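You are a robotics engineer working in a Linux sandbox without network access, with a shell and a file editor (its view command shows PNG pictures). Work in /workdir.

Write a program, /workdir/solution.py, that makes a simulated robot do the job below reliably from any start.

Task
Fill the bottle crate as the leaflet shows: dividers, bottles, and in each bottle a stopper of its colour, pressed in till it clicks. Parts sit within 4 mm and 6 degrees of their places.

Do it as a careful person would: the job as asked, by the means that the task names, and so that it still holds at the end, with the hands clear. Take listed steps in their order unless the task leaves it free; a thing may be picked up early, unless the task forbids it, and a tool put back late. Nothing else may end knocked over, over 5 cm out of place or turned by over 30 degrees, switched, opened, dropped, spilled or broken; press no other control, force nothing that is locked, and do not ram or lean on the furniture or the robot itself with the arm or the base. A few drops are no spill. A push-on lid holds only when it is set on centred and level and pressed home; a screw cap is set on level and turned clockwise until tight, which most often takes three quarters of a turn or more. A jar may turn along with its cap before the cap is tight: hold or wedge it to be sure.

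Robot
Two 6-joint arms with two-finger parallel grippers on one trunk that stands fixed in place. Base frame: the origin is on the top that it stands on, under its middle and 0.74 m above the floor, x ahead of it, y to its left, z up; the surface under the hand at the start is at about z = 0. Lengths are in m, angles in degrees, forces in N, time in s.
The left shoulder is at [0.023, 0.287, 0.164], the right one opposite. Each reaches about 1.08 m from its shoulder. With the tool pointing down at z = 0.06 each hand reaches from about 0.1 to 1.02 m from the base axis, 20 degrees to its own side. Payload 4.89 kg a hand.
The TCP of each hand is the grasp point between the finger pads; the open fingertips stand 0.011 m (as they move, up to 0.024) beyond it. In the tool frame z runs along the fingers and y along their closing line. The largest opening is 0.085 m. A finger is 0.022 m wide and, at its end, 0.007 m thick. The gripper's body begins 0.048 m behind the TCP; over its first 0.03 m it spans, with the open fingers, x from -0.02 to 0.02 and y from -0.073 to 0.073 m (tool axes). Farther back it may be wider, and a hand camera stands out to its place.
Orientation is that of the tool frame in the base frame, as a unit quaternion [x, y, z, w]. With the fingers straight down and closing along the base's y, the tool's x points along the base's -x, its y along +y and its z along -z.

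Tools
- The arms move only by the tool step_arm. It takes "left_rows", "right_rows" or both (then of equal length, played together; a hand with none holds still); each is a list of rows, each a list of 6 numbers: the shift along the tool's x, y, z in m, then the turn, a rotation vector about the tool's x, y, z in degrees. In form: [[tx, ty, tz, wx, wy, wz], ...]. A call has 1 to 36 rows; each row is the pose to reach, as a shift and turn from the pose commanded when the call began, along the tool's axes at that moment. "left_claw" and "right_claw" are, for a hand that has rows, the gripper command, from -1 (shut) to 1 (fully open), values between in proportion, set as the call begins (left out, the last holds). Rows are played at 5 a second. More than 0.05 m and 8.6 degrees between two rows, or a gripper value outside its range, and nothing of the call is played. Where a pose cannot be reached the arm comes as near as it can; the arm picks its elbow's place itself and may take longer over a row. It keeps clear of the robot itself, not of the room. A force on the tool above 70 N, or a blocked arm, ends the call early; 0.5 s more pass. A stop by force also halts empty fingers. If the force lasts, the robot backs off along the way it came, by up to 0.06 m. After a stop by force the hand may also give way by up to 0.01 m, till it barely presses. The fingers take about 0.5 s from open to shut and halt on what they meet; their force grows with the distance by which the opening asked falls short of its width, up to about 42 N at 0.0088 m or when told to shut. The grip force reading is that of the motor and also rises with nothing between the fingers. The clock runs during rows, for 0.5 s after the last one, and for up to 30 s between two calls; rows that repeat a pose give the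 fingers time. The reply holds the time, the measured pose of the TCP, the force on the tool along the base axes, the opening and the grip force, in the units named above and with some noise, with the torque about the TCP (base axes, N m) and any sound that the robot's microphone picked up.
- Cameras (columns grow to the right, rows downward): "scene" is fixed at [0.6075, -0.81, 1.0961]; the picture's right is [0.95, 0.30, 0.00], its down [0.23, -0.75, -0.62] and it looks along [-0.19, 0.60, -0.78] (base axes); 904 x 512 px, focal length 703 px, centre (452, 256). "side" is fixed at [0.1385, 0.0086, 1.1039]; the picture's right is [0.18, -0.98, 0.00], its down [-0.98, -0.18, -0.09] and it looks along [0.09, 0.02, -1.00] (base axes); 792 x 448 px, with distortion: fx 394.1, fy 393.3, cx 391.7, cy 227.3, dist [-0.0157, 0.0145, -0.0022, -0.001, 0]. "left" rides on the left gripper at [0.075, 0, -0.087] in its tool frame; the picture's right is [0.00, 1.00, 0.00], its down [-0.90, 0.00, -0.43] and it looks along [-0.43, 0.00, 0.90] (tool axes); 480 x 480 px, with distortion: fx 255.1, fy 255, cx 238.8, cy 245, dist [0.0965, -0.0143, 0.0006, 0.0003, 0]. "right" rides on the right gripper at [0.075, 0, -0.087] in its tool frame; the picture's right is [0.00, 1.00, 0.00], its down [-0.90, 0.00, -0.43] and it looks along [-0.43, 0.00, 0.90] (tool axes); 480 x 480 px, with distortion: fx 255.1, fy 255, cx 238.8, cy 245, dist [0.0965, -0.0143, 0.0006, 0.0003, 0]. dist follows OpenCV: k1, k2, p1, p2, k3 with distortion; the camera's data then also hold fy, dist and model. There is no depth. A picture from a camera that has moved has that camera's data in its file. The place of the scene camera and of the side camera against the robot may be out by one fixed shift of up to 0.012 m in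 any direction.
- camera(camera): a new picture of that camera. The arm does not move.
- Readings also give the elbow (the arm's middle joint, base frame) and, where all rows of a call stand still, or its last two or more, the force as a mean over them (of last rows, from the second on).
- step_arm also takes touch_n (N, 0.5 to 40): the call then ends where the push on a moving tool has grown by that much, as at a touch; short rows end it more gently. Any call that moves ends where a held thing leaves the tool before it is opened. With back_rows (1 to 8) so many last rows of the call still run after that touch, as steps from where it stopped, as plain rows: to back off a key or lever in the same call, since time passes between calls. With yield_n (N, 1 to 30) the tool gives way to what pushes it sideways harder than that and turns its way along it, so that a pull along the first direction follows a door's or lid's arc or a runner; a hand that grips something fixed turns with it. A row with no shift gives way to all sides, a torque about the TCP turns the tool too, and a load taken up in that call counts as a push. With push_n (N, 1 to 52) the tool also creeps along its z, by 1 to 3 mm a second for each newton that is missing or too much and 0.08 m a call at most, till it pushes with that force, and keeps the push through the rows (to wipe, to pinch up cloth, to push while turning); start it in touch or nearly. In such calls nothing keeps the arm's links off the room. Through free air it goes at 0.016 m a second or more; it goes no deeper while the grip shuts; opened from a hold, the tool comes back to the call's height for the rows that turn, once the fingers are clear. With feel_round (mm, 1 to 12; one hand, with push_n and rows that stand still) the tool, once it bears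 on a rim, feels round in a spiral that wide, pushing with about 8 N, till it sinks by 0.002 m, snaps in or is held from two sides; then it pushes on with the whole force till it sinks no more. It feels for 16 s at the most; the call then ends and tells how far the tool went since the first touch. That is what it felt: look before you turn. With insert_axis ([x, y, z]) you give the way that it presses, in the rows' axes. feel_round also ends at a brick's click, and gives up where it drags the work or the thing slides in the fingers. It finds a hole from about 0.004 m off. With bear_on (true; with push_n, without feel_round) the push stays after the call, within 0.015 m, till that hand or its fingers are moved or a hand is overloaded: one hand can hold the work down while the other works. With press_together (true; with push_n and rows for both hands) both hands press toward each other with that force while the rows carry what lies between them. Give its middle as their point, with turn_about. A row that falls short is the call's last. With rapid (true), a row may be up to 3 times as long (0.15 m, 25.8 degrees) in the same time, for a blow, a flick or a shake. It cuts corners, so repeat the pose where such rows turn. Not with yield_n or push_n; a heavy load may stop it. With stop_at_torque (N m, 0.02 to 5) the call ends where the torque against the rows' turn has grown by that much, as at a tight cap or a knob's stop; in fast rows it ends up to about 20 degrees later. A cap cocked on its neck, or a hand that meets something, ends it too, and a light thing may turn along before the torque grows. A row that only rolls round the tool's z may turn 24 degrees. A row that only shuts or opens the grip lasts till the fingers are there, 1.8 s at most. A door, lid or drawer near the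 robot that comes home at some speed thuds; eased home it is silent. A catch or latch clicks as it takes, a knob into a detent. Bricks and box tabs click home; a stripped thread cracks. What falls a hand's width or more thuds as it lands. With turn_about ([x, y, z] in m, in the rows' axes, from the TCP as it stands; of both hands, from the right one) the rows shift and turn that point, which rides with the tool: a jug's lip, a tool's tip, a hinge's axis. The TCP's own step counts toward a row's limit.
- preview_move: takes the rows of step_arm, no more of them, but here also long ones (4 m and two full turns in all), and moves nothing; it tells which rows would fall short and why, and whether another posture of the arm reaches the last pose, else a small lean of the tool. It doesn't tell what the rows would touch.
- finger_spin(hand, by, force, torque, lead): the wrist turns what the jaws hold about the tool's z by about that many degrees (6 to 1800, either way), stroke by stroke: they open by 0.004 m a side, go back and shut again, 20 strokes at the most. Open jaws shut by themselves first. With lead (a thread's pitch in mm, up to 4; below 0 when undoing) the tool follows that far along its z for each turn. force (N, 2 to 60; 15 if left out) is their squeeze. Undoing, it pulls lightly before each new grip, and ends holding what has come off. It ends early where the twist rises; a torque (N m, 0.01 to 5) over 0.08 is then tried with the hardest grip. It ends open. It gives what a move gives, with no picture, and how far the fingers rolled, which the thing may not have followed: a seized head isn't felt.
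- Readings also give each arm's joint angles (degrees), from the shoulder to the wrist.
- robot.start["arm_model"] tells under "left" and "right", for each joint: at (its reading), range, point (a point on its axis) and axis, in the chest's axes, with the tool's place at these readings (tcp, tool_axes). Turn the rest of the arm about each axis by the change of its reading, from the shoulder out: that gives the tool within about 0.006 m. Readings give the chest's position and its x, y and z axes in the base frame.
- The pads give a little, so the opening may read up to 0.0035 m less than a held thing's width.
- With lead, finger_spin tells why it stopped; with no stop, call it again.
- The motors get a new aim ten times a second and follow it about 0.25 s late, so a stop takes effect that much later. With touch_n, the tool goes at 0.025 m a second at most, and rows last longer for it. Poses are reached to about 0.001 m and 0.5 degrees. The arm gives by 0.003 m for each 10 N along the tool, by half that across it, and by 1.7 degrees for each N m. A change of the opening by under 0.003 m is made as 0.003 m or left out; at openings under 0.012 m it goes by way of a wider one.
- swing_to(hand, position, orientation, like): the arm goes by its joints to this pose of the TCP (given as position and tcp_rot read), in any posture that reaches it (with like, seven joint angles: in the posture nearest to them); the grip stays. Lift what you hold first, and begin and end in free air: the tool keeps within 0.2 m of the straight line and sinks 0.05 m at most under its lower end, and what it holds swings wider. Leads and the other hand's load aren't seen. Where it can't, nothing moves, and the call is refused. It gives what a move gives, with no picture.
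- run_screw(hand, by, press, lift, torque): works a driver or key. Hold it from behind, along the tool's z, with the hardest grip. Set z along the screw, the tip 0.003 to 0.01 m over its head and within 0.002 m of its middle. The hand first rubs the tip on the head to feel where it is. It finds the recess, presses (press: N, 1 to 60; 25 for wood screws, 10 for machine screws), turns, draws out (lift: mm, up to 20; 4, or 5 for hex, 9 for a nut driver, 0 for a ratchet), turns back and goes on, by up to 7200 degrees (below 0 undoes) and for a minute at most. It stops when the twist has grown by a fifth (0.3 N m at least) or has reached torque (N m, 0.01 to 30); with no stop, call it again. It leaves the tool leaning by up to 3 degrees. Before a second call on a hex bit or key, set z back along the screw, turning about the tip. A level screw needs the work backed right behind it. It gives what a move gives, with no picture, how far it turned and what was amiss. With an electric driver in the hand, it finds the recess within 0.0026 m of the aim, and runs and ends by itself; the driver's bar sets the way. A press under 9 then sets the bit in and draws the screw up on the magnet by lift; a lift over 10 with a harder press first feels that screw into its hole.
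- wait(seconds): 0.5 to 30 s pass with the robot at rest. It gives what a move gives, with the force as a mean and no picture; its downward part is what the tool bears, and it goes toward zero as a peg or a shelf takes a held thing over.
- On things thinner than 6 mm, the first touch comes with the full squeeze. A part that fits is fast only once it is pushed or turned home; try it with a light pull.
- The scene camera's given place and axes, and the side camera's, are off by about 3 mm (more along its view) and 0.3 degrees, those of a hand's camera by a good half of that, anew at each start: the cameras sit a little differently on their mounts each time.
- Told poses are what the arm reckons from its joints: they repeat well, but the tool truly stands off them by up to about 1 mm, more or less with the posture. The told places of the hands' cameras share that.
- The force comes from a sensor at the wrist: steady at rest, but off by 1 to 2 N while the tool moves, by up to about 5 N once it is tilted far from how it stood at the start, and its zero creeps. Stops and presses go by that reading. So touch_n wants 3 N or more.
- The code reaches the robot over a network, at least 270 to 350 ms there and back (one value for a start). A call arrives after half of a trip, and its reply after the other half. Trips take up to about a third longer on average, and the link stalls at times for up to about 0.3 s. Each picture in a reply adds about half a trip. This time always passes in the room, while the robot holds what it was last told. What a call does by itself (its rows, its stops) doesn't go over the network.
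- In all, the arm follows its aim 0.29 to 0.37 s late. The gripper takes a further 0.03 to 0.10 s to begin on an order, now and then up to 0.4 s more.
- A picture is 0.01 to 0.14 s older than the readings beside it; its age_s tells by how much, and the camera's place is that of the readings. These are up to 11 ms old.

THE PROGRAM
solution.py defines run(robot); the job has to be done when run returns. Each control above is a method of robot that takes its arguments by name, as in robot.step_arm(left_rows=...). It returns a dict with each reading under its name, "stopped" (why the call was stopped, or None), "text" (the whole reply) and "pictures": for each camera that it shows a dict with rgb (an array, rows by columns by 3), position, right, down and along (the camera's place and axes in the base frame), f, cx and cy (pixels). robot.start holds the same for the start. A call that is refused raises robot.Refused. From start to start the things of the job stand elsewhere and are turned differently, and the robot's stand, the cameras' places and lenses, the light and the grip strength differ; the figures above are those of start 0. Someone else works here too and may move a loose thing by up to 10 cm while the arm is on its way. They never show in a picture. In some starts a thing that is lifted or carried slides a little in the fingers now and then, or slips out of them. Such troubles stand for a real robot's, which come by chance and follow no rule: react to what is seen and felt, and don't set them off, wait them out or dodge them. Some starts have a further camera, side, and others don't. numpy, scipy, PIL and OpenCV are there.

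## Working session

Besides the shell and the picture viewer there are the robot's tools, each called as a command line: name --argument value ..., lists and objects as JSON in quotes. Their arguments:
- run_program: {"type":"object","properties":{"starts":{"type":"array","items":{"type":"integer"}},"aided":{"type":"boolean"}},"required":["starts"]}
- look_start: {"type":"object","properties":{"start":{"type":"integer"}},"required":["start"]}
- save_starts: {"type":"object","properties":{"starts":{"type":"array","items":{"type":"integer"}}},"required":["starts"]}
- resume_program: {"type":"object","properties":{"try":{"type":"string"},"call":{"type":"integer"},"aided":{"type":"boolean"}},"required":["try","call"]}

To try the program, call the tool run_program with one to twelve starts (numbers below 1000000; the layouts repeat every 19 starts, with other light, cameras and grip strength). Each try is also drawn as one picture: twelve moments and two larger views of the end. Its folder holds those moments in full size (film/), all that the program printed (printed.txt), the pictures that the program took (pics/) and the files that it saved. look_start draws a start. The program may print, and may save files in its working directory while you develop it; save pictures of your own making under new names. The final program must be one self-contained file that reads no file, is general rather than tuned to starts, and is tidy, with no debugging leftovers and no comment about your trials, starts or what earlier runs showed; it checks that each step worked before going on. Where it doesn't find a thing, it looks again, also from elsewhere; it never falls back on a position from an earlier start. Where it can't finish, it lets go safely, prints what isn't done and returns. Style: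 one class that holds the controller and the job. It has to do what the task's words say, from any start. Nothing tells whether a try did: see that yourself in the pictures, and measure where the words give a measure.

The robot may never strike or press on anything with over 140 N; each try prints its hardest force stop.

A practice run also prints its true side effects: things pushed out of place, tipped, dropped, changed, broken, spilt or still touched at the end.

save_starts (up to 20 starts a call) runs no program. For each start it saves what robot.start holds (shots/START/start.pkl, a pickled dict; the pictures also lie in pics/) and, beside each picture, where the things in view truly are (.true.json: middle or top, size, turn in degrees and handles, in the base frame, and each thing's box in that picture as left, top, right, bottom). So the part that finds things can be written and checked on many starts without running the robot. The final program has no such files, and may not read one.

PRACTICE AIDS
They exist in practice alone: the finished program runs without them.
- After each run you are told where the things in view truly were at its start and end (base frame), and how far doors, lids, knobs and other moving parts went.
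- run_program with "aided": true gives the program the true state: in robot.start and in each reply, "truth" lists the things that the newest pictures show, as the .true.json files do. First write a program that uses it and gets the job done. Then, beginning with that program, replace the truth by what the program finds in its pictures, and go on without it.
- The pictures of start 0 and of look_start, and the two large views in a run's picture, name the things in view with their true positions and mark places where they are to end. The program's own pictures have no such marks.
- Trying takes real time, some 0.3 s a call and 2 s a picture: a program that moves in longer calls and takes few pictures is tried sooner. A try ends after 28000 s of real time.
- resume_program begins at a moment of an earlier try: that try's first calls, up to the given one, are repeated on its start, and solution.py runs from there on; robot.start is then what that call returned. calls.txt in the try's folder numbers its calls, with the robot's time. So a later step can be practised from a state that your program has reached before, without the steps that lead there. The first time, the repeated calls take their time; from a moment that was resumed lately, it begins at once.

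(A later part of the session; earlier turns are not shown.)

```bash
cd /workdir && cat src/50_job.py
```

```text
    # ------------------------------------------------------------------ handling parts

    @classmethod
    @functools.cache
    def holds_of(cls, kind):
        """The ways to hold a part, each with the tool's pose in the part's frame.

        hover: the distance from which the hand looks first. direct: whether it suits the part's seat.
        """
        def holds(width, site, past, hover, leans, direct, cost=0):
            return [SimpleNamespace(
                width=width, opening=width + 0.016, hover=hover, direct=direct and abs(lean) <= 45, cost=cost,
                tool=cls.backed_off(site @ cls.tool_pose((0, 0, 0), 0, lean), cls.fingertip(width) - past))
                for lean in leans]

        if kind == "divider":
            faces, corner = cls.pose((-0.025, 0, 0.048)), cls.pose((-0.034, 0, 0.056))
            edges = cls.pose((-0.045, 0, 0.032), 0, -90) @ cls.pose(yaw=90)
            return (holds(0.006, faces, 0.006, 0.07, (7, 0), True)
                    + holds(0.006, faces, 0.006, 0.07, (20, 30, -15, -30), True, cost=1)
                    + holds(0.006, corner, 0.006, 0.07, (-45,), True, cost=1)
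                    + holds(0.064, edges, 0.004, 0.07, (-75, -45, 0, 45, 75), False))
        if kind == "bottle":
            neck, body = cls.pose((0, 0, 0.145)), cls.pose((0, 0, 0.06))
            return (holds(0.03, neck, 0.02, 0.065, range(-45, 46, 15), True)
                    + holds(0.05, body, 0.012, 0.07, (-75, -60, 60, 75), False))
        return holds(0.03, cls.pose((0, 0, 0.022)), 0.006, 0.055, range(-165, 181, 15), True)

    @classmethod
    @functools.cache
    def turns_of(cls, kind, step=15):
        """The turns about its own axis that leave a part as it is."""
        return np.array([cls.pose(yaw=yaw) for yaw in range(0, 360, 180 if kind == "divider" else step)])

    def workable(self, poses):
        """Which tool poses do not point up and are among those that close along the most level line."""
        slant = np.abs(poses[:, 2, 1])
        return (self.tilt_of(poses) > 100) & (slant < slant.min() + 0.12)

    @staticmethod
    def target(pose, hover, around=(), cost=0, **more):
        """A pose for a part. hover: the height from which it is lowered. around: what it may touch."""
        return SimpleNamespace(pose=pose, hover=hover, around=around, cost=cost, **more)

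    def placings(self, hand, load, targets):
        """The ways to bring a load down on one of the targets, as options."""
        options, turns = [], self.turns_of(load.thing.kind)
        for target in targets:
            poses = target.pose @ turns @ np.linalg.inv(load.grip)
            usable = self.workable(poses)
            if not usable.any():
                continue
            heights = np.linspace(target.hover, 0, 4)
            tracks = np.array([[self.raised(pose, height) for height in heights] for pose in poses[usable]])
            if load.thing.kind == "divider":
                for track in tracks:
                    track[0, :3, 3] += self.apply(self.pose(yaw=self.yaw_of(track[0])), (0.012, -0.015, 0))
            costs = self.rate(hand, tracks, opening=load.hold.opening, load=load, ignore=target.around)
            options += [self.option(hand, track, cost + target.cost, ignore=target.around, target=target, turn=turn)
                        for track, cost, turn in zip(tracks, costs, turns[usable])]
        return options

    def grasps(self, part, targets, direct=False):
        """The ways to take a part that also let it be brought to one of the targets, as options."""
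        options, ignore = [], [part, *self.things_under(part)]
        for hand, hold in itertools.product(self.HANDS, self.holds_of(part.kind)):
            poses = part.pose @ self.turns_of(part.kind) @ hold.tool
            poses = poses[self.workable(poses)]
            if direct and not hold.direct or not len(poses):
                continue
            tracks = np.array([self.grasp_track(part, hold, pose) for pose in poses])
            costs = self.rate(hand, tracks, opening=hold.opening, ignore=ignore) + hold.cost
            rise = tracks[:, -1, 2, 3] - poses[:, 2, 3]
            costs += np.where(rise < 0.007, 150 * rise, np.inf)
            if np.isinf(costs).all():
                continue
            load = SimpleNamespace(thing=part, hold=hold, grip=np.linalg.inv(hold.tool))
            for placing in sorted(self.placings(hand, load, targets), key=lambda o: o.cost)[:1]:
                options += [self.option(hand, track, cost, hold.opening, ignore, placing.track[0],
                                        part=part, hold=hold)
                            for track, cost in zip(tracks, costs + placing.cost) if np.isfinite(cost)]
        return options

    def things_under(self, part):
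        """The wooden things whose tops are no higher than the part's lowest point."""
        return [thing for thing in self.things if thing.kind in ("rack", "block", "crate")
                and getattr(self, thing.kind.upper())[2] < self.bottom_of(part) + 0.005]

    def grasp_track(self, part, hold, grasp):
        """Hover, half way, lifted and grasp. The grasp is raised until the fingers clear the ground."""
        spheres = self.gripper_spheres(hold.width)
        lowest = np.min(self.apply(grasp, spheres[:, :3])[:, 2] - spheres[:, 3])
        grasp = self.raised(grasp, max(self.bottom_of(part) + 0.0015 - lowest, 0))
        return np.array([self.backed_off(grasp, hold.hover), self.backed_off(grasp, hold.hover / 2),
                         self.raised(grasp, 0.025), grasp])

    def allowing_for_lag(self, hand, goal):
        """The pose to command so that the tool, which stands a little off its aim, gets to a goal."""
        return self.pose((self.aim[hand] - self.measured(hand))[:3, 3] * (1, 1, 0)) @ goal

    def pick(self, option, spots):
        """Looks at the part that the hand has come to, takes it and lifts it. Does nothing if the
        part rests otherwise than the grasp was planned for.

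        spots: where it is to be set down, if it is not to go to its seat.
        """
        hand, part, hold = option.hand, option.part, option.hold
        if not self.measure(part, self.look(hand)):
            self.doubt(part)
        poses = part.pose @ self.turns_of(part.kind, 1) @ hold.tool
        track = self.grasp_track(part, hold, poses[np.argmin(np.abs(poses - option.track[-1]).sum(axis=(1, 2)))])
        gaps = self.clearance(hand, self.joints_for(hand, track), hold.opening, ignore=option.ignore, other=None)
        shift = self.offset(option.track[-1], track[-1])
        if np.linalg.norm(shift[:3]) > 0.012 or np.linalg.norm(shift[3:]) > 15 or gaps.min() < 0.002:
            return
        self.move(hand, self.backed_off(track[-1], hold.hover * 0.7))
        if self.feel(hand, self.allowing_for_lag(hand, track[-1]), 0.005, 5) > 0.003:
            raise RuntimeError(f"the fingers met something on their way to the {part.kind}")
        self.set_fingers(hand, 0)
        if abs(self.opening(hand) - hold.width) > 0.0035:
            raise RuntimeError(f"the fingers did not close on the {part.kind}")
        lift = max(self.ground_under(self.middle_of(part)) - self.bottom_of(part), 0) + 0.02
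        back = [self.target(part.pose, lift + 0.02, self.known("rack"))] * bool(self.tilt_of(part.pose) < 2)
        self.held[hand] = SimpleNamespace(thing=part, hold=hold, grip=np.linalg.solve(track[-1], part.pose),
                                          spots=spots or back, tries=0 if spots else 3, place=None)
        part.clues, part.packed, part.askew = [], False, False
        self.move(hand, self.raised(self.aim[hand], lift), stride=0.015)

    def doubt(self, thing):
        """A thing did not show in a close view: the second time, it is taken off the map."""
        thing.misses += 1
        if thing.misses > 1 and not thing.packed:
            self.forget(thing)
        raise RuntimeError(f"the {thing.kind} does not show where it should be")

    def release(self, hand, pose):
        """Lets go of a part that has come to rest at a pose, draws back and looks that it stays."""
        load, self.held[hand] = self.held[hand], None
        load.thing.pose = pose
        load.thing.askew = bool(load.thing.kind == "divider" and self.tilt_of(pose) > 30)
        self.set_fingers(hand, load.hold.opening)
        self.move(hand, self.backed_off(self.aim[hand], load.hold.hover))
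        if not self.measure(load.thing, self.look(hand)) and not load.thing.packed:
            self.lose(hand, load, "did not stay as it was set down")

    def stands_for(self, part):
        """The places where a part can be set down, as lists of targets, the most useful ones first."""
        if part.kind == "divider":
            return [self.spots_near(part, self.pose()), self.spots_in_crate()]
        return [self.spots_near(part, rest) for rest in self.resting_poses(part.kind)[:3]]

    def spots_in_crate(self):
        """A divider cannot be righted in one grip. On end against the crate's wall, it can be taken anew."""
        on_end = self.resting_poses("divider")[-1]
        feet = [self.crate().pose @ self.pose((self.CELL_PITCH / 2, side * 0.042, self.CRATE_FLOOR), side * 90, 9)
                for side in (-1, 1)]
        return [self.target(foot @ self.pose(yaw=yaw) @ on_end, 0.09, [self.crate()])
                for foot in feet for yaw in (-90, 90)]

    def openness(self, part):
        """How good a place each cell of the table is for a part: free, well seen and within reach."""
        room = self.room_at(self.cells, [part])
        from_feet = np.min([np.linalg.norm(self.cells - foot, axis=-1) for foot in self.foot.values()], axis=0)
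        low, high = self.table_edges
        inner = np.all((self.cells[..., :2] > low + 0.1) & (self.cells[..., :2] < high - 0.15), axis=-1)
        worth = (np.minimum(room, 0.14) + np.minimum(from_feet, 0.3) - self.unseen / 5
                 - 0.2 * np.linalg.norm((self.cells - part.pose[:3, 3])[..., :2], axis=-1))
        return np.where(inner & (room > 0.05), worth, -np.inf)

    def spots_near(self, part, rest):
        """Free places on the table on which a part can be left in a resting pose, as targets."""
        worth, targets = self.openness(part), []
        round_about = part.kind != "divider" and abs(rest[2, 2]) > 0.99
        for rank in range(5):
            cell = self.cells[np.unravel_index(np.argmax(worth), worth.shape)]
            worth[np.linalg.norm(self.cells - cell, axis=-1) < 0.11] = -np.inf
            targets += [self.target(self.pose((*cell[:2], 0), yaw) @ rest, 0.04, cost=0.2 * rank)
                        for yaw in range(0, 360, 360 if round_about else 45)]
        return targets

    def put_down(self, hand):
        """Sets the held part down where it is meant to go, or else in any way that it can."""
        load = self.held[hand]
        for spots in (load.spots, *self.stands_for(load.thing)):
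            option = self.go_to_best(self.placings(hand, load, spots))
            if option:
                break
        else:
            self.feel(hand, self.raised(self.aim[hand], -0.005 - self.bottom_of(load.thing)), 0.005, 4)
            self.held[hand] = None
            self.set_fingers(hand, load.hold.opening)
            self.move(hand, self.backed_off(self.aim[hand], load.hold.hover))
            self.lose(hand, load, "had to be let go where it was")
        self.measure_load(hand, self.look(hand))
        place = option.target.pose @ option.turn
        goal = place @ np.linalg.inv(load.grip)
        self.move(hand, self.raised(goal, option.target.hover - 0.015))
        self.feel(hand, self.raised(goal, -0.006), 0.002, 4)
        self.release(hand, place)

    def drag(self, part):
        """Draws a part that lies too close to something toward the open, under the shut fingertips."""
        ignore, spheres = [part, *self.things_under(part)], self.part_spheres(part)
        centres = self.apply(part.pose, spheres[:, :3])
        shifts = np.array([self.pose(yaw=yaw)[:3, 0] for yaw in range(0, 360, 20)]) * 0.05
        rooms = np.array([self.room_at(centres + share * shifts[:, None], ignore) - spheres[:, 3]
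                          for share in (0.2, 0.5, 1)])
        goal = self.spots_near(part, self.pose())[0].pose[:3, 3]
        costs = 2 * np.linalg.norm(self.middle_of(part) + shifts - goal, axis=1)
        costs -= 20 * np.minimum(rooms.min(axis=2), 0.03).sum(axis=0)
        top = (*self.middle_of(part)[:2], np.max(centres[:, 2] + spheres[:, 3]))
        poses = [self.backed_off(self.tool_pose(top, yaw, lean), self.fingertip(0))
                 for yaw in range(0, 360, 20) for lean in (-20, 0, 20)]
        options = []
        for hand, index in itertools.product(self.HANDS, np.argsort(costs)[:4]):
            tracks = np.array([[self.raised(pose, 0.04), pose, self.pose(shifts[index]) @ pose] for pose in poses])
            options += [self.option(hand, track, cost + costs[index], 0, ignore)
                        for track, cost in zip(tracks, self.rate(hand, tracks, opening=0, ignore=ignore))]
        option = self.go_to_best(options)
        if option is None:
            return
        hand, (_, touch, end) = option.hand, option.track
        if self.feel(hand, self.raised(touch, self.middle_of(part)[2] - top[2]), 0.002, 3):
            end = self.pose((end - touch)[:3, 3]) @ self.aim[hand]
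            self.play(hand, self.between(self.aim[hand], end, np.linspace(0, 1, 20)), push_n=4)
        self.move(hand, self.raised(self.aim[hand], 0.06), opening=0.05)
        self.look(hand)

    # ------------------------------------------------------------------ the job

    def seats(self):
        """The leaflet's steps. The crate's x runs from left to right, as the robot sees it.

        entry: how deep the part goes into its seat.
        """
        pitch, floor = self.CELL_PITCH, self.CRATE_FLOOR
        seats = [SimpleNamespace(kind="divider", colour=None, pose=self.pose((x, 0, floor), 90), entry=0.062)
                 for x in (-pitch / 2, pitch / 2)]
        for kind, height, entry in (("bottle", floor, 0.064), ("stopper", floor + self.STOPPER_SEAT, 0.014)):
            seats += [SimpleNamespace(kind=kind, colour=colour, entry=entry,
                                      pose=self.pose((column * pitch, y, height)))
                      for column, colour in enumerate(self.COLUMNS, -1) for y in (pitch / 2, -pitch / 2)]
        return seats

    def crate(self):
        return max(self.need("crate"), key=lambda thing: thing.quality)

    def occupant(self, seat, kind=None):
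        """The part that sits in a seat, or the one of another kind in the same cell."""
        place = self.crate().pose @ seat.pose
        for thing in self.known(kind or seat.kind, seat.colour):
            if thing.packed and np.linalg.norm(self.offset(place, thing.pose)[:2]) < 0.02:
                return thing
        return None

    def target_for(self, seat):
        """Where a seat is now; base is the thing that takes the part."""
        crate = self.crate()
        if seat.kind == "stopper":
            bottle = self.occupant(seat, "bottle")
            if bottle is None:
                raise RuntimeError("the stopper's bottle is not in its cell")
            return self.target(self.raised(bottle.pose, self.STOPPER_SEAT), seat.entry + 0.05, [bottle], base=bottle)
        dividers = [thing for thing in self.known("divider") if thing.packed]
        return self.target(crate.pose @ seat.pose, seat.entry + 0.03, [crate, *dividers], base=crate)

    def fetch(self, seat):
        """Picks up a part for a seat, or else something that has to be set down anew first."""
        parts = self.need(seat.kind, seat.colour, lambda thing: not thing.packed)
        for options, spots in self.plans(parts, self.target_for(seat)):
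            option = self.go_to_best(options)
            if option:
                return self.pick(option, spots)
        for part in parts:
            if part.kind == "stopper" or self.bottom_of(part) + 0.03 > self.middle_of(part)[2]:
                self.drag(part)
            self.forget(part)
        raise RuntimeError(f"no {seat.kind} can be reached")

    def plans(self, parts, target):
        """Grasps to try, each with the spots where the thing is then set down, if it is."""
        direct = [self.grasps(part, [target], direct=True) for part in parts]
        for options in sorted(filter(None, direct), key=lambda options: min(o.cost for o in options)):
            yield options, []
        for thing, spots, handy in self.detours(parts):
            if self.grasps(thing, spots):
                spots = [spot for spot in spots if not handy or self.suits(thing, spot, target)]
                yield self.grasps(thing, spots), spots

    def suits(self, part, spot, target):
        """Whether a part could be taken straight to its target from a spot."""
        now, part.pose = part.pose, spot.pose
        options = self.grasps(part, [target], direct=True)
        part.pose = now
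        return bool(options)

    def detours(self, parts):
        """Things to set down elsewhere, each with the spots for it and whether these have to be handy
        for the seat: a part that has to be turned upright, or a bottle that stands in the way."""
        upset = [part for part in parts if self.tilt_of(part.pose) > 30]
        yield from ((part, spots, True) for part in upset for spots in self.stands_for(part))
        centres = np.array([*self.foot.values(), *(part.pose[:3, 3] for part in parts)])
        distances = {t.serial: np.linalg.norm(centres - t.pose[:3, 3], axis=1).min() for t in self.things}
        for bottle in sorted(self.known("bottle"), key=lambda t: distances[t.serial]):
            if not bottle.packed and bottle not in parts and distances[bottle.serial] < 0.15:
                yield bottle, self.spots_near(bottle, self.pose()), False
        yield from ((part, spots, True) for part in parts if part not in upset for spots in self.stands_for(part))
        yield from ((part, spots, False) for part in upset for spots in self.stands_for(part))

    def way_in(self, load, goal, entry):
        """The tool's poses from just above a seat into its mouth.

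        A divider goes in corner first and bears on that groove's end, so that the other corner fits.
        """
        if load.thing.kind != "divider":
            return [self.raised(goal, entry + height) for height in (0.006, -0.008)]
        side = np.sign(np.linalg.inv(load.grip)[0, 3])
        corner = load.grip @ self.pose((side * self.DIVIDER[0] / 2, 0, 0.005))
        return [self.raised(goal, entry + height) @ corner @ self.pose((side * push, 0, 0), 0, side * tilt)
                @ np.linalg.inv(corner)
                for height, push, tilt in ((0.006, -0.002, 6), (-0.005, -0.002, 6), (-0.005, 0.001, 6),
                                           (-0.005, 0.001, 0), (-0.011, 0.0007, 0))]

    def lower_into(self, hand, goal, entry):
        """Lowers the held part by touch; where it lands on the rim, it tries beside that spot.

        Returns how far above its seat the part has stopped.
        """
        load = self.held[hand]
        self.move(hand, self.raised(self.way_in(load, goal, entry)[0], 0.002), stride=0.015)
        goal = self.allowing_for_lag(hand, goal)
        level = self.pose(yaw=self.yaw_of(goal))[:3, :3]
        snug = load.thing.kind == "divider"
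        for x, y in self.ACROSS_GROOVE if snug else self.ROUND_MOUTH:
            beside = self.pose(level @ (x, y, 0) / 1000) @ goal
            start, *way = self.way_in(load, beside, entry)
            if x or y:
                self.move(hand, start)
            if self.feel(hand, way, 0.001, 4) < 0.002:
                break
        else:
            return entry
        end = self.raised(way[-1], beside[2, 3] - way[-1][2, 3])
        for height, stride, touch in ((0.005, 0.003, 20 if snug else 5), (-0.005, 0.001, 5)):
            short = height + self.feel(hand, self.raised(end, height), stride, touch)
            if short > height + 0.001:
                break
        return short

    def insert(self, hand, seat):
        """Brings the held part over its seat, lines it up by sight and lowers it in."""
        load, target = self.held[hand], self.target_for(seat)
        load.tries -= 1
        load.place = None
        option = self.go_to_best(self.placings(hand, load, [target]))
        if option is None:
            raise RuntimeError(f"no free way to the {seat.kind}'s seat")
        view = self.look(hand)
        if not self.measure(target.base, view):
            self.doubt(target.base)
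        self.measure_load(hand, view)
        place = self.target_for(seat).pose @ option.turn
        goal = place @ np.linalg.inv(load.grip)
        if np.linalg.norm(self.offset(option.track[-1], goal)[:3]) > 0.012:
            load.tries += 1
            return
        load.place, clicks = place, self.clicks
        short = self.lower_into(hand, goal, seat.entry)
        if short > (0.012 if seat.kind == "divider" else 0.006):
            raise RuntimeError(f"the {seat.kind} stopped {short * 1000:.0f} mm above its seat")
        load.thing.packed, load.thing.clicked = True, self.clicks > clicks
        self.release(hand, place)

    def press_home(self, stopper):
        """Presses a stopper with the shut fingertips, harder and harder until it clicks."""
        above = (*stopper.pose[:2, 3], self.CRATE_FLOOR + self.STOPPER_SEAT + 0.03 + self.fingertip(0))
        tracks = np.array([[self.raised(self.tool_pose(above, yaw), height) for height in (0.02, 0)]
                           for yaw in range(0, 360, 15)])
        options = [self.option(hand, track, cost, 0, [stopper]) for hand in self.HANDS
                   for track, cost in zip(tracks, self.rate(hand, tracks, opening=0.02, ignore=[stopper]))]
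        option = self.go_to_best(options)
        if option is None:
            raise RuntimeError("no free way to press the stopper")
        hand, clicks = option.hand, self.clicks
        if self.feel(hand, self.raised(option.track[-1], -0.008), 0.003, 4) < 0.002:
            self.forget(stopper)
            raise RuntimeError("there is no stopper in the bottle")
        for force in (12, 22, 32, 42, 52):
            if self.clicks == clicks:
                self.play(hand, [self.aim[hand]] * 8, push_n=force)
        self.move(hand, self.raised(option.track[-1], 0.04))
        stopper.clicked = self.clicks > clicks
        if not stopper.clicked:
            raise RuntimeError("the stopper did not click")

    def recover(self):
        """After trouble: empty fingers open, a hand that is down among things rises, and what has
        fallen is looked for."""
        if self.last_pose is not None:
            hand, start = self.last_pose
            self.failed_poses.append(self.last_pose)
            self.last_pose = None
            if not self.held[hand] and self.opening(hand) < 0.07:
                self.set_fingers(hand, self.opening(hand) + 0.014)
            if np.linalg.norm(self.offset(self.aim[hand], start)[:3]) < 0.12:
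                self.move(hand, self.raised(self.aim[hand], max(start[2, 3] - self.aim[hand][2, 3], 0)))
        if self.lost:
            (hand, load), self.lost = self.lost, None
            self.robot.wait(seconds=2)
            if load.place is not None:
                load.thing.pose, load.thing.packed = load.place, True
                self.things.append(load.thing)
                if not self.measure(load.thing, self.look(hand)):
                    self.forget(load.thing)
            self.explore(self.all_found)

    def advance(self, seat):
        """Takes the next action toward filling a seat. Returns whether it is filled."""
        if not self.surveyed:
            self.survey()
        hand = next((hand for hand in self.HANDS if self.held[hand]), None)
        part = None if hand else self.occupant(seat)
        if hand and self.held[hand].tries:
            self.insert(hand, seat)
        elif hand:
            self.put_down(hand)
        elif part is None:
            self.fetch(seat)
        elif seat.kind == "stopper" and not part.clicked:
            self.press_home(part)
        else:
            return True
        return False

    def complete(self, seat):
        """Works on one step until it is done. Returns whether it is."""
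        self.failed_poses, troubled, troubles = [], False, 0
        for _ in range(40):
            try:
                if troubled:
                    self.recover()
                troubled = False
                if self.advance(seat):
                    return True
            except (RuntimeError, self.robot.Refused) as trouble:
                troubled, troubles = True, troubles + 1
                print(f"Trying again: {trouble}.")
                if troubles > 12:
                    break
        return False

    def withdraw(self):
        """Sets down what is still held and takes both hands up, clear of everything."""
        for hand in self.HANDS:
            try:
                self.recover()
                if self.held[hand]:
                    self.put_down(hand)
                poses = self.skeleton(hand, self.rest_postures(hand)[:6])[0]
                self.go_to_best([self.option(hand, pose[None], rank) for rank, pose in enumerate(poses)])
            except (RuntimeError, self.robot.Refused) as trouble:
                print(f"The {hand} hand could not be withdrawn: {trouble}.")

    def run(self):
        left = list(itertools.dropwhile(self.complete, self.seats()))
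        self.withdraw()
        names = [" ".join(filter(None, (seat.colour, seat.kind))) for seat in left]
        print("Not done: " + ", ".join(names) + "." if left else "The crate is filled.")
```

```bash
cd /workdir && cat src/00_head.py src/10_arm.py
```

```text
"""Fills the liqueur crate as its leaflet shows: dividers, bottles, stoppers."""
import functools
import itertools
import re
from types import SimpleNamespace

import cv2
import numpy as np
from scipy import ndimage
from scipy.optimize import least_squares
from scipy.spatial.transform import Rotation


class CrateFiller:
    """Controller and job. Lengths are in m, angles in degrees, poses are 4 x 4 matrices.

    A step that does not work out raises RuntimeError; the job then looks again and retries.
    """

    HANDS = ("left", "right")

    # The arm's links.
    SHOULDER_HEIGHT, UPPER_ARM, FOREARM = 0.164, 0.425, 0.392
    WRIST_SIDE, WRIST_LINK, WRIST_TO_TCP = 0.134, 0.1, 0.242
    FULL_OPENING = 0.085

    # Angles of shoulder and elbow that hold the hand high over the table.
    HIGH_POSTURES = ((0, 85), (-20, 100), (-12, 70), (15, 45), (-38, 105), (-20, 50))

    # The light side face of a finger's pad in the tool frame, with the fingers fully open.
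    PAD_Y, PAD_Z = (0.044, 0.0491), (-0.0268, 0.0069)

    # The parts. Round ones are given as (radius, height) from the foot up.
    CRATE = np.array([0.204, 0.142, 0.07])
    CRATE_FLOOR, CRATE_WALL, CELL_PITCH = 0.008, 0.012, 0.062
    DIVIDER = np.array([0.127, 0.006, 0.064])
    RACK = np.array([0.1, 0.096, 0.026])
    RACK_FLOOR = 0.012
    BLOCK = np.array([0.17, 0.118, 0.02])
    LEAFLET = np.array([0.42, 0.186, 0.265])
    BOTTLE_BODY = ((0.0238, 0), (0.025, 0.003), (0.025, 0.088), (0.0244, 0.0955), (0.0222, 0.103),
                   (0.0195, 0.109), (0.0153, 0.1142))
    BOTTLE_NECK = ((0.013, 0.117), (0.0147, 0.142), (0.0142, 0.15))
    BOTTLE_MOUTH = ((0.0088, 0.15),)
    STOPPER_HEAD = ((0.015, 0.014), (0.015, 0.0278), (0.0135, 0.03))
    STOPPER_SHANK = ((0.0075, 0), (0.009, 0.002), (0.009, 0.014))
    STOPPER_LYING_TILT, STOPPER_SEAT = 62, 0.136

    # The table's brown as log(g^2 / (r b)) and log(r / b) / 2, before a camera's own cast is known.
    TABLE_TONE = (-0.14, 0.23)
    PALE = {"wood", "cream", "milk", "paper"}

    EDGE_NOISE = 1.0

    # Where a part is tried, in mm along the tool's x and y, until it finds its seat.
    ACROSS_GROOVE = ((0, 0), (0, 1.3), (0, -1.3))
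    ROUND_MOUTH = ((0, 0), (2, 0), (-2, 0), (0, 2), (0, -2), (4, 0), (-4, 0))

    # The leaflet's columns from left to right, which is also the order of its steps.
    COLUMNS = ("cream", "red", "green")

    # The sorts of parts, as kind and colour. There are two of each.
    PARTS = (("divider", None), *itertools.product(("bottle", "stopper"), COLUMNS))

    # The things on the table, from the smallest up.
    KINDS = ("stopper", "divider", "bottle", "rack", "block", "crate", "leaflet")

    def __init__(self, robot):
        self.robot = robot
        self.state = robot.start
        model = robot.start["arm_model"]
        self.foot = {h: np.array(model[h]["point"][0]) * [1, 1, 0] for h in self.HANDS}
        self.mirror = {"left": np.array([1.0, -1, 1]), "right": np.ones(3)}
        self.joint_range = {h: np.delete(model[h]["range"], 2, axis=0).T for h in self.HANDS}
        self.aim = {h: self.measured(h) for h in self.HANDS}
        self.told_mount = {h: np.linalg.solve(self.aim[h], self.lens_pose(robot.start["pictures"][h]))
                           for h in self.HANDS}
        self.mount = dict(self.told_mount)
        self.rays = {h: self.rays_of(robot.start["pictures"][h]) for h in self.HANDS}
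        self.mount_trust = dict.fromkeys(self.HANDS, 0.7)
        self.held = dict.fromkeys(self.HANDS)
        self.random = np.random.default_rng(0)
        self.things = []
        self.surveyed = False
        self.fallen = set()
        self.lost = None
        self.crate_frame = self.pose(yaw=-90)
        self.table_tones = {h: [] for h in self.HANDS}
        self.serial = itertools.count()
        self.clicks = 0
        self.last_pose = None
        self.failed_poses = []
        self.cells = np.stack(np.meshgrid(np.arange(0, 0.85, 0.02), np.arange(-0.8, 0.9, 0.02), [0.02],
                                          indexing="ij"), axis=-1)[:, :, 0]
        self.unseen = np.ones(self.cells.shape[:2])
        self.table_votes = np.zeros((2, *self.unseen.shape))
        self.table_edges = np.zeros((2, 2))
        self.walls = np.max([self.arm_extent(h) for h in self.HANDS], axis=0) + 0.03

    # ------------------------------------------------------------------ poses

    @staticmethod
    def pose(position=(0, 0, 0), yaw=0.0, pitch=0.0):
        """A frame turned about z by yaw, then about its own y by pitch."""
        frame = np.eye(4)
        frame[:3, :3] = Rotation.from_euler("ZY", [yaw, pitch], degrees=True).as_matrix()
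        frame[:3, 3] = position
        return frame

    @classmethod
    def tool_pose(cls, position, yaw=0.0, lean=0.0):
        """The tool pointing down; with lean above 0 its fingers swing to the camera's side."""
        return cls.pose(position, yaw, 180 + lean)

    @classmethod
    def raised(cls, frame, height):
        return cls.pose((0, 0, height)) @ frame

    @classmethod
    def backed_off(cls, frame, distance):
        return frame @ cls.pose((0, 0, -distance))

    @staticmethod
    def apply(frame, points):
        return np.asarray(points, float) @ frame[:3, :3].T + frame[:3, 3]

    @staticmethod
    def offset(start, end):
        """Shift and rotation vector that lead from one pose to another, in the first one's axes."""
        step = np.linalg.solve(start, end)
        return np.r_[step[:3, 3], Rotation.from_matrix(step[:3, :3]).as_rotvec(degrees=True)]

    @staticmethod
    def displaced(frame, offset):
        step = np.eye(4)
        step[:3, :3] = Rotation.from_rotvec(offset[3:], degrees=True).as_matrix()
        step[:3, 3] = offset[:3]
        return frame @ step

    @classmethod
    def between(cls, start, end, shares):
        offset = cls.offset(start, end)
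        return np.array([cls.displaced(start, offset * share) for share in shares])

    @staticmethod
    def yaw_of(frame):
        return np.degrees(np.arctan2(-frame[0, 1], frame[1, 1]))

    @staticmethod
    def tilt_of(frame):
        return np.degrees(np.arccos(np.clip(frame[..., 2, 2], -1, 1)))

    # ------------------------------------------------------------------ kinematics

    def joints_for(self, hand, poses):
        """Joint angles (elbow up) for a stack of tool poses; NaN where out of reach."""
        poses = np.reshape(poses, (-1, 4, 4))
        mirror = self.mirror[hand]
        tool_x, tool_z = poses[:, :3, 0] * mirror, poses[:, :3, 2] * mirror
        wrist = (poses[:, :3, 3] - self.foot[hand]) * mirror - self.WRIST_TO_TCP * tool_z
        with np.errstate(invalid="ignore"):
            pan = (np.arctan2(wrist[:, 1], wrist[:, 0])
                   - np.arcsin(self.WRIST_SIDE / np.hypot(wrist[:, 0], wrist[:, 1])))
            out = np.c_[np.cos(pan), np.sin(pan), 0 * pan]
            side = np.c_[-np.sin(pan), np.cos(pan), 0 * pan]
            link = np.cross(tool_z, side)
            link /= np.linalg.norm(link, axis=1, keepdims=True)
            end = wrist - self.WRIST_LINK * link
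            far, high = np.sum(end * out, 1), end[:, 2] - self.SHOULDER_HEIGHT
            upper, fore = self.UPPER_ARM, self.FOREARM
            elbow = np.arccos((far ** 2 + high ** 2 - upper ** 2 - fore ** 2) / (2 * upper * fore))
            lift = np.arctan2(far, high) - np.arctan2(fore * np.sin(elbow),
                                                      upper + fore * np.cos(elbow))
            bend = lift + elbow - np.arctan2(-link[:, 2], np.sum(link * out, 1))
            swing = np.arccos(np.sum(tool_z * side, 1))
            roll = np.arctan2(np.sum(tool_x * np.cross(link, tool_z), 1), -np.sum(tool_x * link, 1))
            joints = np.degrees(np.c_[pan, lift, elbow, bend, swing, roll])
            low, high = self.joint_range[hand]
            usable = np.all((joints > low + 3) & (joints < high - 3), axis=1)
            usable &= (np.abs(joints[:, 2] - 80) < 68) & (np.abs(joints[:, 4] - 90) < 68)
        joints[~usable] = np.nan
        return joints

    def skeleton(self, hand, joints):
        """Tool poses, and the links as (start, end, radius), for a stack of joint angles."""
        pan, lift, elbow, bend, swing, roll = np.radians(np.reshape(joints, (-1, 6))).T[..., None]
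        mirror, up = self.mirror[hand], np.array([0, 0, 1.0])
        out = np.c_[np.cos(pan), np.sin(pan), 0 * pan] * mirror
        side = np.c_[-np.sin(pan), np.cos(pan), 0 * pan] * mirror
        foot = self.foot[hand] + 0 * out
        shoulder = foot + self.SHOULDER_HEIGHT * up
        knee = shoulder + self.UPPER_ARM * (np.sin(lift) * out + np.cos(lift) * up)
        end = knee + self.FOREARM * (np.sin(lift + elbow) * out + np.cos(lift + elbow) * up)
        pitch = lift + elbow - bend
        link = np.cos(pitch) * out - np.sin(pitch) * up
        below = -np.sin(pitch) * out - np.cos(pitch) * up
        tool_z = np.sin(swing) * below + np.cos(swing) * side
        across = np.sin(swing) * side - np.cos(swing) * below
        tool_x = np.sin(roll) * across - np.cos(roll) * link
        corner = end + self.WRIST_SIDE * side
        wrist = corner + self.WRIST_LINK * link
        poses = np.tile(np.eye(4), (len(out), 1, 1))
        poses[:, :3] = np.stack([tool_x, np.cross(tool_z, tool_x), tool_z,
                                 wrist + self.WRIST_TO_TCP * tool_z], axis=2)
        links = [(foot + 0.03 * up, shoulder, 0.068),
                 (shoulder, shoulder + 0.156 * side, 0.07),
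                 (shoulder + 0.138 * side, knee + 0.138 * side, 0.055),
                 (knee + 0.02 * side, knee + 0.15 * side, 0.064),
                 (knee + 0.007 * side, end + 0.007 * side, 0.046),
                 (end - 0.015 * side, corner, 0.047),
                 (corner - 0.02 * link, wrist, 0.047),
                 (wrist - 0.02 * tool_z, wrist + 0.1 * tool_z, 0.045)]
        return poses, links

    def measured(self, hand):
        frame = self.pose(self.state[hand + "_position"])
        frame[:3, :3] = Rotation.from_quat(self.state[hand + "_tcp_rot"]).as_matrix()
        return frame

    def joints(self, hand):
        return np.delete(self.state[hand + "_joint angles"], 2).astype(float)

    def opening(self, hand):
        return self.state[hand + "_gripper_width"]

    @staticmethod
    def fingertip(opening):
        """How far the fingertips stand beyond the TCP at this opening."""
        return 0.024 - 0.057 * (1 - np.sqrt(1 - ((opening / 2 - 0.005) / 0.057) ** 2))

    # ------------------------------------------------------------------ clearance

    @classmethod
    def gripper_spheres(cls, opening):
        """The gripper with its camera as rows of x, y, z and radius, in the tool frame."""
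        tip, half = cls.fingertip(opening), opening / 2
        spheres = [(0, 0, z, 0.04) for z in (-0.105, -0.135)]
        spheres += [(0, y, -0.071, 0.024) for y in (-0.02, 0, 0.02)]
        spheres += [(0.08, y, -0.094, 0.021) for y in (-0.012, 0.012)]
        spheres += [(-0.044, y, z, 0.02) for y in (-0.015, 0.015) for z in (-0.087, -0.108)]
        for s in (-1, 1):
            spheres += [(x, s * (half + r), tip - z, r) for x in (-0.0075, 0, 0.0075)
                        for z, r in ((0.0035, 0.004), (0.011, 0.0048), (0.02, 0.006), (0.03, 0.007))]
            spheres += [(x, s * (half + y), tip - 0.046, 0.012)
                        for x in (-0.008, 0.008) for y in (0.008, 0.021)]
            spheres += [(0, s * (half / 2 + 0.035), tip / 2 - 0.058, 0.02),
                        (0, s * 0.053, -0.085, 0.02)]
        return np.array(spheres)

    def part_spheres(self, thing):
        """A part as spheres in its own frame."""
        if thing.kind == "bottle":
            return np.array([(0, 0, z, 0.025) for z in (0.025, 0.05, 0.07, 0.09)]
                            + [(x, y, 0.008, 0.008) for x in (-0.012, 0.012) for y in (-0.012, 0.012)]
                            + [(0, 0, 0.137, 0.016)])
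        if thing.kind == "stopper":
            return np.array([(0, 0, 0.009, 0.009), (0, 0, 0.02, 0.015)])
        return np.array([(x, 0, z, 0.004) for x in np.linspace(-0.06, 0.06, 7)
                         for z in (0.004, 0.032, 0.06)])

    def solids_of(self, thing):
        """A thing as rounded boxes: (frame, half sizes, radius)."""
        def box(size):
            return [(thing.pose @ self.pose((0, 0, size[2] / 2)), size / 2, 0)]

        def rod(low, high, radius):
            return thing.pose @ self.pose((0, 0, (low + high) / 2)), (0, 0, (high - low) / 2), radius

        if thing.kind == "bottle":
            return [rod(0.015, 0.09, 0.026), rod(0.11, 0.144, 0.016)]
        if thing.kind == "stopper":
            return [rod(0.009, 0.015, 0.009),
                    (thing.pose @ self.pose((0, 0, 0.022)), (0.005, 0.005, 0), 0.0105)]
        if thing.kind == "leaflet":
            length, depth, height = self.LEAFLET
            slope = self.pose((0, 0, height / 2), 90, -np.degrees(np.arctan2(height, depth)))
            return [(thing.pose @ slope, (np.hypot(depth, height) / 2, length / 2, 0), 0.004),
                    (thing.pose @ self.pose((0, depth / 4, 0.06)), (length / 2, depth / 4, 0.06), 0)]
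        return box({"crate": self.CRATE, "divider": self.DIVIDER,
                    "rack": self.RACK, "block": self.BLOCK}[thing.kind])

    def fixed_solids(self):
        """The mast between the two arms: its foot, its plate, its leaning rod and its head."""
        return [(self.pose((0, 0, 0.02)), (0.02, 0.02, 0.03), 0.035),
                (self.pose((-0.02, 0, 0.1)), (0.092, 0.03, 0.017), 0.003),
                (self.pose((-0.107, 0, 0.55), 0, -13.4), (0, 0, 0.47), 0.028),
                (self.pose((-0.13, 0, 0.9)), (0, 0, 0.2), 0.12)]

    def arm_spheres(self, hand, joints, opening, load=None):
        """Spheres that cover the links and those that cover gripper and load, and the links."""
        poses, links = self.skeleton(hand, joints)
        body = []
        for start, end, radius in links[1:]:
            count = int(np.linalg.norm(end[0] - start[0]) / 0.045) + 2
            centres = np.linspace(start, end, count, axis=1)
            body.append(np.dstack([centres, np.full(centres.shape[:2], radius + 0.002)]))
        local = self.gripper_spheres(opening)
        if load is not None:
            carried = self.part_spheres(load.thing)
            local = np.r_[local, np.c_[self.apply(load.grip, carried[:, :3]), carried[:, 3]]]
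        centres = local[:, :3] @ poses[:, :3, :3].transpose(0, 2, 1) + poses[:, None, :3, 3]
        tool = np.dstack([centres, np.broadcast_to(local[:, 3], centres.shape[:2])])
        return np.concatenate(body, axis=1), tool, links

    def arm_extent(self, hand):
        body, tool, _ = self.arm_spheres(hand, self.joints(hand), self.opening(hand))
        spheres = np.r_[body[0], tool[0]]
        return np.max(spheres[:, :2] + spheres[:, 3:], axis=0)

    @staticmethod
    def gap_to_link(spheres, start, end, radius):
< truncated lines 312-345 >
...tool, links = self.arm_spheres(hand, joints[usable], opening, load)
        spheres = np.concatenate([body, tool], axis=1)
        centres, radii = spheres[..., :3], spheres[..., 3]
        gaps = [np.min(self.walls - centres[..., :2] - radii[..., None], axis=(1, 2)),
                np.min(centres[..., 2] - radii, axis=1) + 0.008]
        gaps.append(np.min(self.room_at(centres, (*ignore, load and load.thing)) - radii, axis=1))
        front = np.concatenate([body[:, -8:], tool], axis=1)
        gaps += [self.gap_to_link(front, *link) - 0.02 for link in links[:3]]
        gaps += [self.gap_to_link(tool, *link) - 0.004 for link in links[4:6]]
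        second = self.other(hand)
        frames, far_links = self.skeleton(second, self.joints(second) if other is True or other is None
                                          else other)
        tcp, axis = frames[:, :3, 3], frames[:, :3, 2]
        far_links.append((tcp - 0.03 * axis, tcp - 0.09 * axis, 0.1))
        if self.held[second]:
            far_links.append((tcp, (frames @ self.held[second].grip)[:, :3, 3], 0.035))
        gaps += [self.gap_to_link(spheres, *link) - 0.012
                 for link in far_links[:1 if other is None else None]]
        result[usable] = np.min(gaps, axis=0)
        return result

    def can_swing(self, hand, pans, load=None):
        """Which of these angles the shoulder gets to without sweeping through a tall thing."""
        every = np.arange(-180, 181)
        start, end, radius = self.skeleton(hand, every[:, None] * np.eye(6)[0])[1][1]
        room = self.room_at(np.linspace(start, end, 8), [load and load.thing]).min(axis=0) - radius
        now = self.joints(hand)[0]
        blocked = every[room < min(0.006, np.interp(now, every, room) - 0.001)]
        return (pans > max(blocked[blocked < now], default=-180)) & (pans < min(blocked[blocked > now], default=180))

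    def other(self, hand):
        return self.HANDS[1 - self.HANDS.index(hand)]

    # ------------------------------------------------------------------ paths

    @staticmethod
    def joint_line(start, end, step=2.0):
        span = np.max(np.abs(end - start) * [1, 1, 1, 0.5, 0.5, 0.25])
        return np.linspace(start, end, int(span / step) + 2)

    def find_path(self, hand, start, goal, **scene):
        """Corners of a free path in joint space, or None. A bottle stays upright on it."""
        load = scene.get("load")
        ends = self.clearance(hand, [start, goal], **scene)
        if ends[1] < 0:
            return None
        needs = np.minimum(ends - 0.002, 0.02)

        def free(a, b):
            line = self.joint_line(a, b)
            poses = self.skeleton(hand, line)[0]
            if not np.allclose(self.joints_for(hand, poses[1:]), line[1:], atol=1):
                return False
            if load is not None and load.thing.kind == "bottle":
                tilts = self.tilt_of(poses @ load.grip)
                if tilts.max() > max(10, tilts[0] + 1, tilts[-1] + 1):
                    return False
            away = np.linalg.norm(poses[:, None, :3, 3] - tips, axis=2)
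            wanted = np.minimum(0.02, np.min(needs + 0.1 * np.maximum(away - 0.03, 0), axis=1))
            return np.all(self.clearance(hand, line, **scene) >= wanted)

        first, last = self.skeleton(hand, [start, goal])[0]
        tips = np.array([first[:3, 3], last[:3, 3]])
        if free(start, goal):
            return [start, goal]
        for height in np.arange(max(tips[:, 2]), 0.5, 0.035):
            a, b = self.joints_for(hand, [self.raised(p, height - p[2, 3]) for p in (first, last)])
            if not np.isnan(a + b).any() and free(a, b) and free(start, a) and free(b, goal):
                return [start, a, b, goal]
        trees = [[[start]], [[goal]]]
        for _ in range(250):
            via = self.random_posture(hand, start, goal)
            if self.clearance(hand, via, **scene)[0] < 0.02:
                continue
            joined = []
            for tree in trees:
                nearest = sorted(tree, key=lambda path: np.abs(path[-1] - via)[:3].sum())[:2]
                branch = next((path for path in [tree[0]] + nearest[:len(tree) - 1]
                               if free(path[-1], via)), None)
                if branch is not None:
                    tree.append(branch + [via])
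                    joined.append(branch)
            if len(joined) == 2:
                return joined[0] + [via] + joined[1][::-1]
        return None

    def random_posture(self, hand, start, goal):
        """A posture near one of the two given ones, or a high one between them."""
        share = np.clip(self.random.uniform(-0.5, 1.5), 0, 1)
        near = start + share * (goal - start)
        via = near + self.random.normal(size=6) * [20, 15, 20, 0, 0, 40] * self.random.uniform(0.2, 1.3)
        if self.random.uniform() < 0.4:
            via[1:3] = self.random.choice(self.HIGH_POSTURES)
        low, high = self.joint_range[hand]
        via = np.clip(via, low + 4, high - 4)
        via[3] += via[1] + via[2] - near[1] - near[2]
        return via

    # ------------------------------------------------------------------ moving

    def play(self, hand, poses, opening=None, **options):
        """Moves the tool through the poses, one a row. Returns why it stopped, or None."""
        stopped = None
        while len(poses) and not stopped:
            rows = np.array([self.offset(self.aim[hand], pose) for pose in poses[:36]])
            count = np.argmax(np.r_[np.linalg.norm(rows[:, 3:], axis=1) > 170, True])
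            part, poses = poses[:count], poses[count:]
            call = {hand + "_rows": rows[:count].tolist()}
            if opening is not None:
                call[hand + "_claw"] = float(np.clip(2 * opening / self.FULL_OPENING - 1, -1, 1))
            self.state = self.robot.step_arm(**call, **options)
            stopped = self.state["stopped"]
            self.clicks += bool(re.search(r"heard:.*(snap|click)", self.state["text"]))
            strayed = np.linalg.norm(self.offset(part[-1], self.measured(hand))[:3]) > 0.0025
            self.aim[hand] = self.measured(hand) if stopped or strayed else part[-1]
        load = self.held[hand]
        if load and self.opening(hand) < 0.6 * load.hold.width:
            load.thing.pose = self.aim[hand] @ load.grip
            self.lose(hand, load, "slipped out of the fingers")
        return stopped

    def lose(self, hand, load, how):
        """Notes that a part has fallen, and ends the present step."""
        self.held[hand], self.lost = None, (hand, load)
        self.fallen.add((load.thing.kind, load.thing.colour))
        self.forget(load.thing)
        raise RuntimeError(f"the {load.thing.kind} {how}")

    def move(self, hand, goal, stride=0.025, **options):
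        """A straight move that starts and ends gently."""
        offset = self.offset(self.aim[hand], goal)
        count = int(1.5 * max(np.linalg.norm(offset[:3]) / stride, np.linalg.norm(offset[3:]) / 8)) + 1
        t = np.arange(1, count + 1) / count
        return self.play(hand, self.between(self.aim[hand], goal, t * t * (3 - 2 * t)), **options)

    def feel(self, hand, goals, stride, touch):
        """A slow move to a pose, or through several, that ends at a touch. Returns the way left."""
        corners, poses = [self.aim[hand], *np.reshape(goals, (-1, 4, 4))], []
        for start, end in zip(corners, corners[1:]):
            count = int(np.linalg.norm(self.offset(start, end) / [1, 1, 1, 600, 600, 600]) / stride) + 1
            poses += list(self.between(start, end, np.arange(1, count + 1) / count))
        stopped = self.play(hand, poses, touch_n=touch)
        return np.linalg.norm(self.offset(self.aim[hand], corners[-1])[:3]) if stopped else 0

    def set_fingers(self, hand, opening):
        self.play(hand, [self.aim[hand]] * 3, opening)

    def accepts(self, hand, path):
        """Whether the robot's own check lets the arm go along a path."""
        line = np.concatenate([self.joint_line(a, b) for a, b in zip(path, path[1:])])
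        picks = np.unique(np.linspace(0, len(line) - 1, 36).astype(int))
        rows = np.array([self.offset(self.aim[hand], p) for p in self.skeleton(hand, line[picks])[0]])
        for before, turn in zip(rows[:, 3:], rows[1:, 3:]):
            if np.linalg.norm(turn - before) > 180:
                turn -= 360 * self.unit(turn)
        try:
            return "fall short" not in self.robot.preview_move(**{hand + "_rows": rows.tolist()})["text"]
        except self.robot.Refused:
            return False

    def follow(self, hand, path, opening=None):
        """Plays a path that is given by its corners in joint space."""
        stride = 0.03 if self.held[hand] else 0.045
        poses = []
        for start, end in zip(path, path[1:]):
            fine = self.skeleton(hand, np.linspace(start, end, 121))[0]
            shift = np.linalg.norm(np.diff(fine[:, :3, 3], axis=0), axis=1)
            turn = Rotation.from_matrix(fine[:-1, :3, :3].transpose(0, 2, 1) @ fine[1:, :3, :3])
            rows = np.r_[0, np.cumsum(np.maximum(shift / stride, np.degrees(turn.magnitude()) / 7.5))]
            if rows[-1] > 0.01:
                pace = np.r_[0.35, 0.7, np.ones(max(int(np.ceil(rows[-1] - 2.1)), 0)), 0.7, 0.35]
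                shares = np.interp(np.cumsum(pace) / pace.sum(), rows / rows[-1], np.linspace(0, 1, 121))
                poses += list(self.skeleton(hand, start + shares[:, None] * (end - start))[0])
        if not poses:
            poses = [self.aim[hand]] * (opening is not None)
        if not poses:
            return
        stopped = self.play(hand, poses, opening)
        if stopped or np.linalg.norm(self.measured(hand)[:3, 3] - poses[-1][:3, 3]) > 0.006:
            raise RuntimeError(f"the {hand} arm did not get where it was sent: {stopped}")

    def posture(self, hand):
        """The joint angles of the pose last commanded."""
        joints = self.joints_for(hand, self.aim[hand])[0]
        return self.joints(hand) if np.isnan(joints[0]) else joints

    def rest_postures(self, hand):
        """Postures with the hand high up, those nearest to the present one first."""
        now = self.posture(hand)
        postures = np.array([(pan, lift, elbow, lift + elbow, 90, np.clip(now[5], -150, 150))
                             for pan in range(-150, 121, 15)
                             for lift, elbow in self.HIGH_POSTURES])
        postures = postures[self.can_swing(hand, postures[:, 0])]
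        postures = postures[self.clearance(hand, postures, other=None) > 0.015]
        return postures[np.argsort(np.abs(postures - now)[:, :3] @ [1, 0.5, 0.25])]

    def room_for(self, hand, joints, **scene):
        """A path that takes the other arm clear of these postures, or None."""
        second = self.other(hand)
        alone = np.minimum(self.clearance(hand, joints, other=None, **scene), 0.025)

        def gaps(posture):
            return self.clearance(hand, joints, other=posture, **scene)

        def lets_pass(posture):
            return np.all(gaps(posture) >= np.minimum(alone, 0.001))

        now = self.posture(second)
        lack = np.max(alone - gaps(now))
        if lack > 0:
            postures = self.rest_postures(second)
            postures = postures[self.clearance(second, postures) > 0.015]
            lacks = np.array([np.max(alone - gaps(posture)) for posture in postures])
            for index in np.argsort(np.ceil(np.maximum(lacks, 0) / 0.005), kind="stable")[:4]:
                if lacks[index] < lack and lets_pass(postures[index]):
                    path = self.find_path(second, now, postures[index])
                    if path and self.accepts(second, path):
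                        return path
        return [now] if lets_pass(now) else None

    def rate(self, hand, tracks, **scene):
        """The cost of each track, a row of tool poses: lower with more room, infinite if blocked."""
        count, length = tracks.shape[:2]
        joints = self.joints_for(hand, tracks)
        joints[~self.can_swing(hand, joints[:, 0], scene.get("load"))] = np.nan
        gaps = self.clearance(hand, joints, other=None, **scene).reshape(count, length).min(axis=1)
        costs = (np.abs(joints[::length] - self.posture(hand)) @ [2, 1, 1, 1, 1, 1.5]) / 1000
        costs += 1.5 * np.clip(1 - gaps / 0.025, 0, 1) ** 2 + (180 - self.tilt_of(tracks[:, -1])) / 60
        for failed_hand, failed in self.failed_poses:
            alike = np.linalg.norm((tracks[:, 0] - failed)[:, :3] * [1, 1, 1, 10], axis=(1, 2)) < 0.5
            costs += alike * (failed_hand == hand)
        return np.where(gaps > 0.003, costs, np.inf)

    @staticmethod
    def option(hand, track, cost, opening=None, ignore=(), onward=None, **more):
        """Something that a hand could go and do.

        track: the tool poses that it takes. opening: that of the fingers, if it is to change.
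        ignore: the things that it may touch there. onward: the pose to which it goes afterwards.
        """
        return SimpleNamespace(hand=hand, track=track, cost=cost, opening=opening, ignore=ignore,
                               onward=track[0] if onward is None else onward, **more)

    def go_to_best(self, options):
        """Takes a hand to the start of the cheapest option's track that has a free path.

        The other arm makes room if it has to. Returns that option, or None.
        """
        effort = dict.fromkeys(self.HANDS, 0)
        for option in sorted(options, key=lambda o: o.cost):
            hand, opening, ignore = option.hand, option.opening, option.ignore
            if np.isinf(option.cost) or effort[hand] >= 48:
                continue
            start, track = self.posture(hand), self.joints_for(hand, option.track)
            scene = dict(opening=opening, load=self.held[hand])
            least_room = self.room_for(hand, np.r_[[start], track], ignore=ignore, **scene)
            alone = least_room and self.find_path(hand, start, track[0], other=None, **scene)
            effort[hand] += 8 if least_room else 1
            if not alone:
                continue
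            way = np.concatenate([*(self.joint_line(a, b, 8) for a, b in zip(alone, alone[1:])), track])
            onward = self.joints_for(hand, option.onward)[0]
            for needed in (np.r_[way, self.joint_line(track[0], onward, 8)], way, None):
                room = least_room if needed is None else self.room_for(hand, needed, ignore=ignore, **scene)
                path = room and self.find_path(hand, start, track[0], other=room[-1], **scene)
                if path:
                    self.follow(self.other(hand), room)
                    if not self.accepts(hand, [*path, track[-1]]):
                        break
                    self.last_pose = hand, option.track[0]
                    self.follow(hand, path, opening)
                    return option
        return None
```

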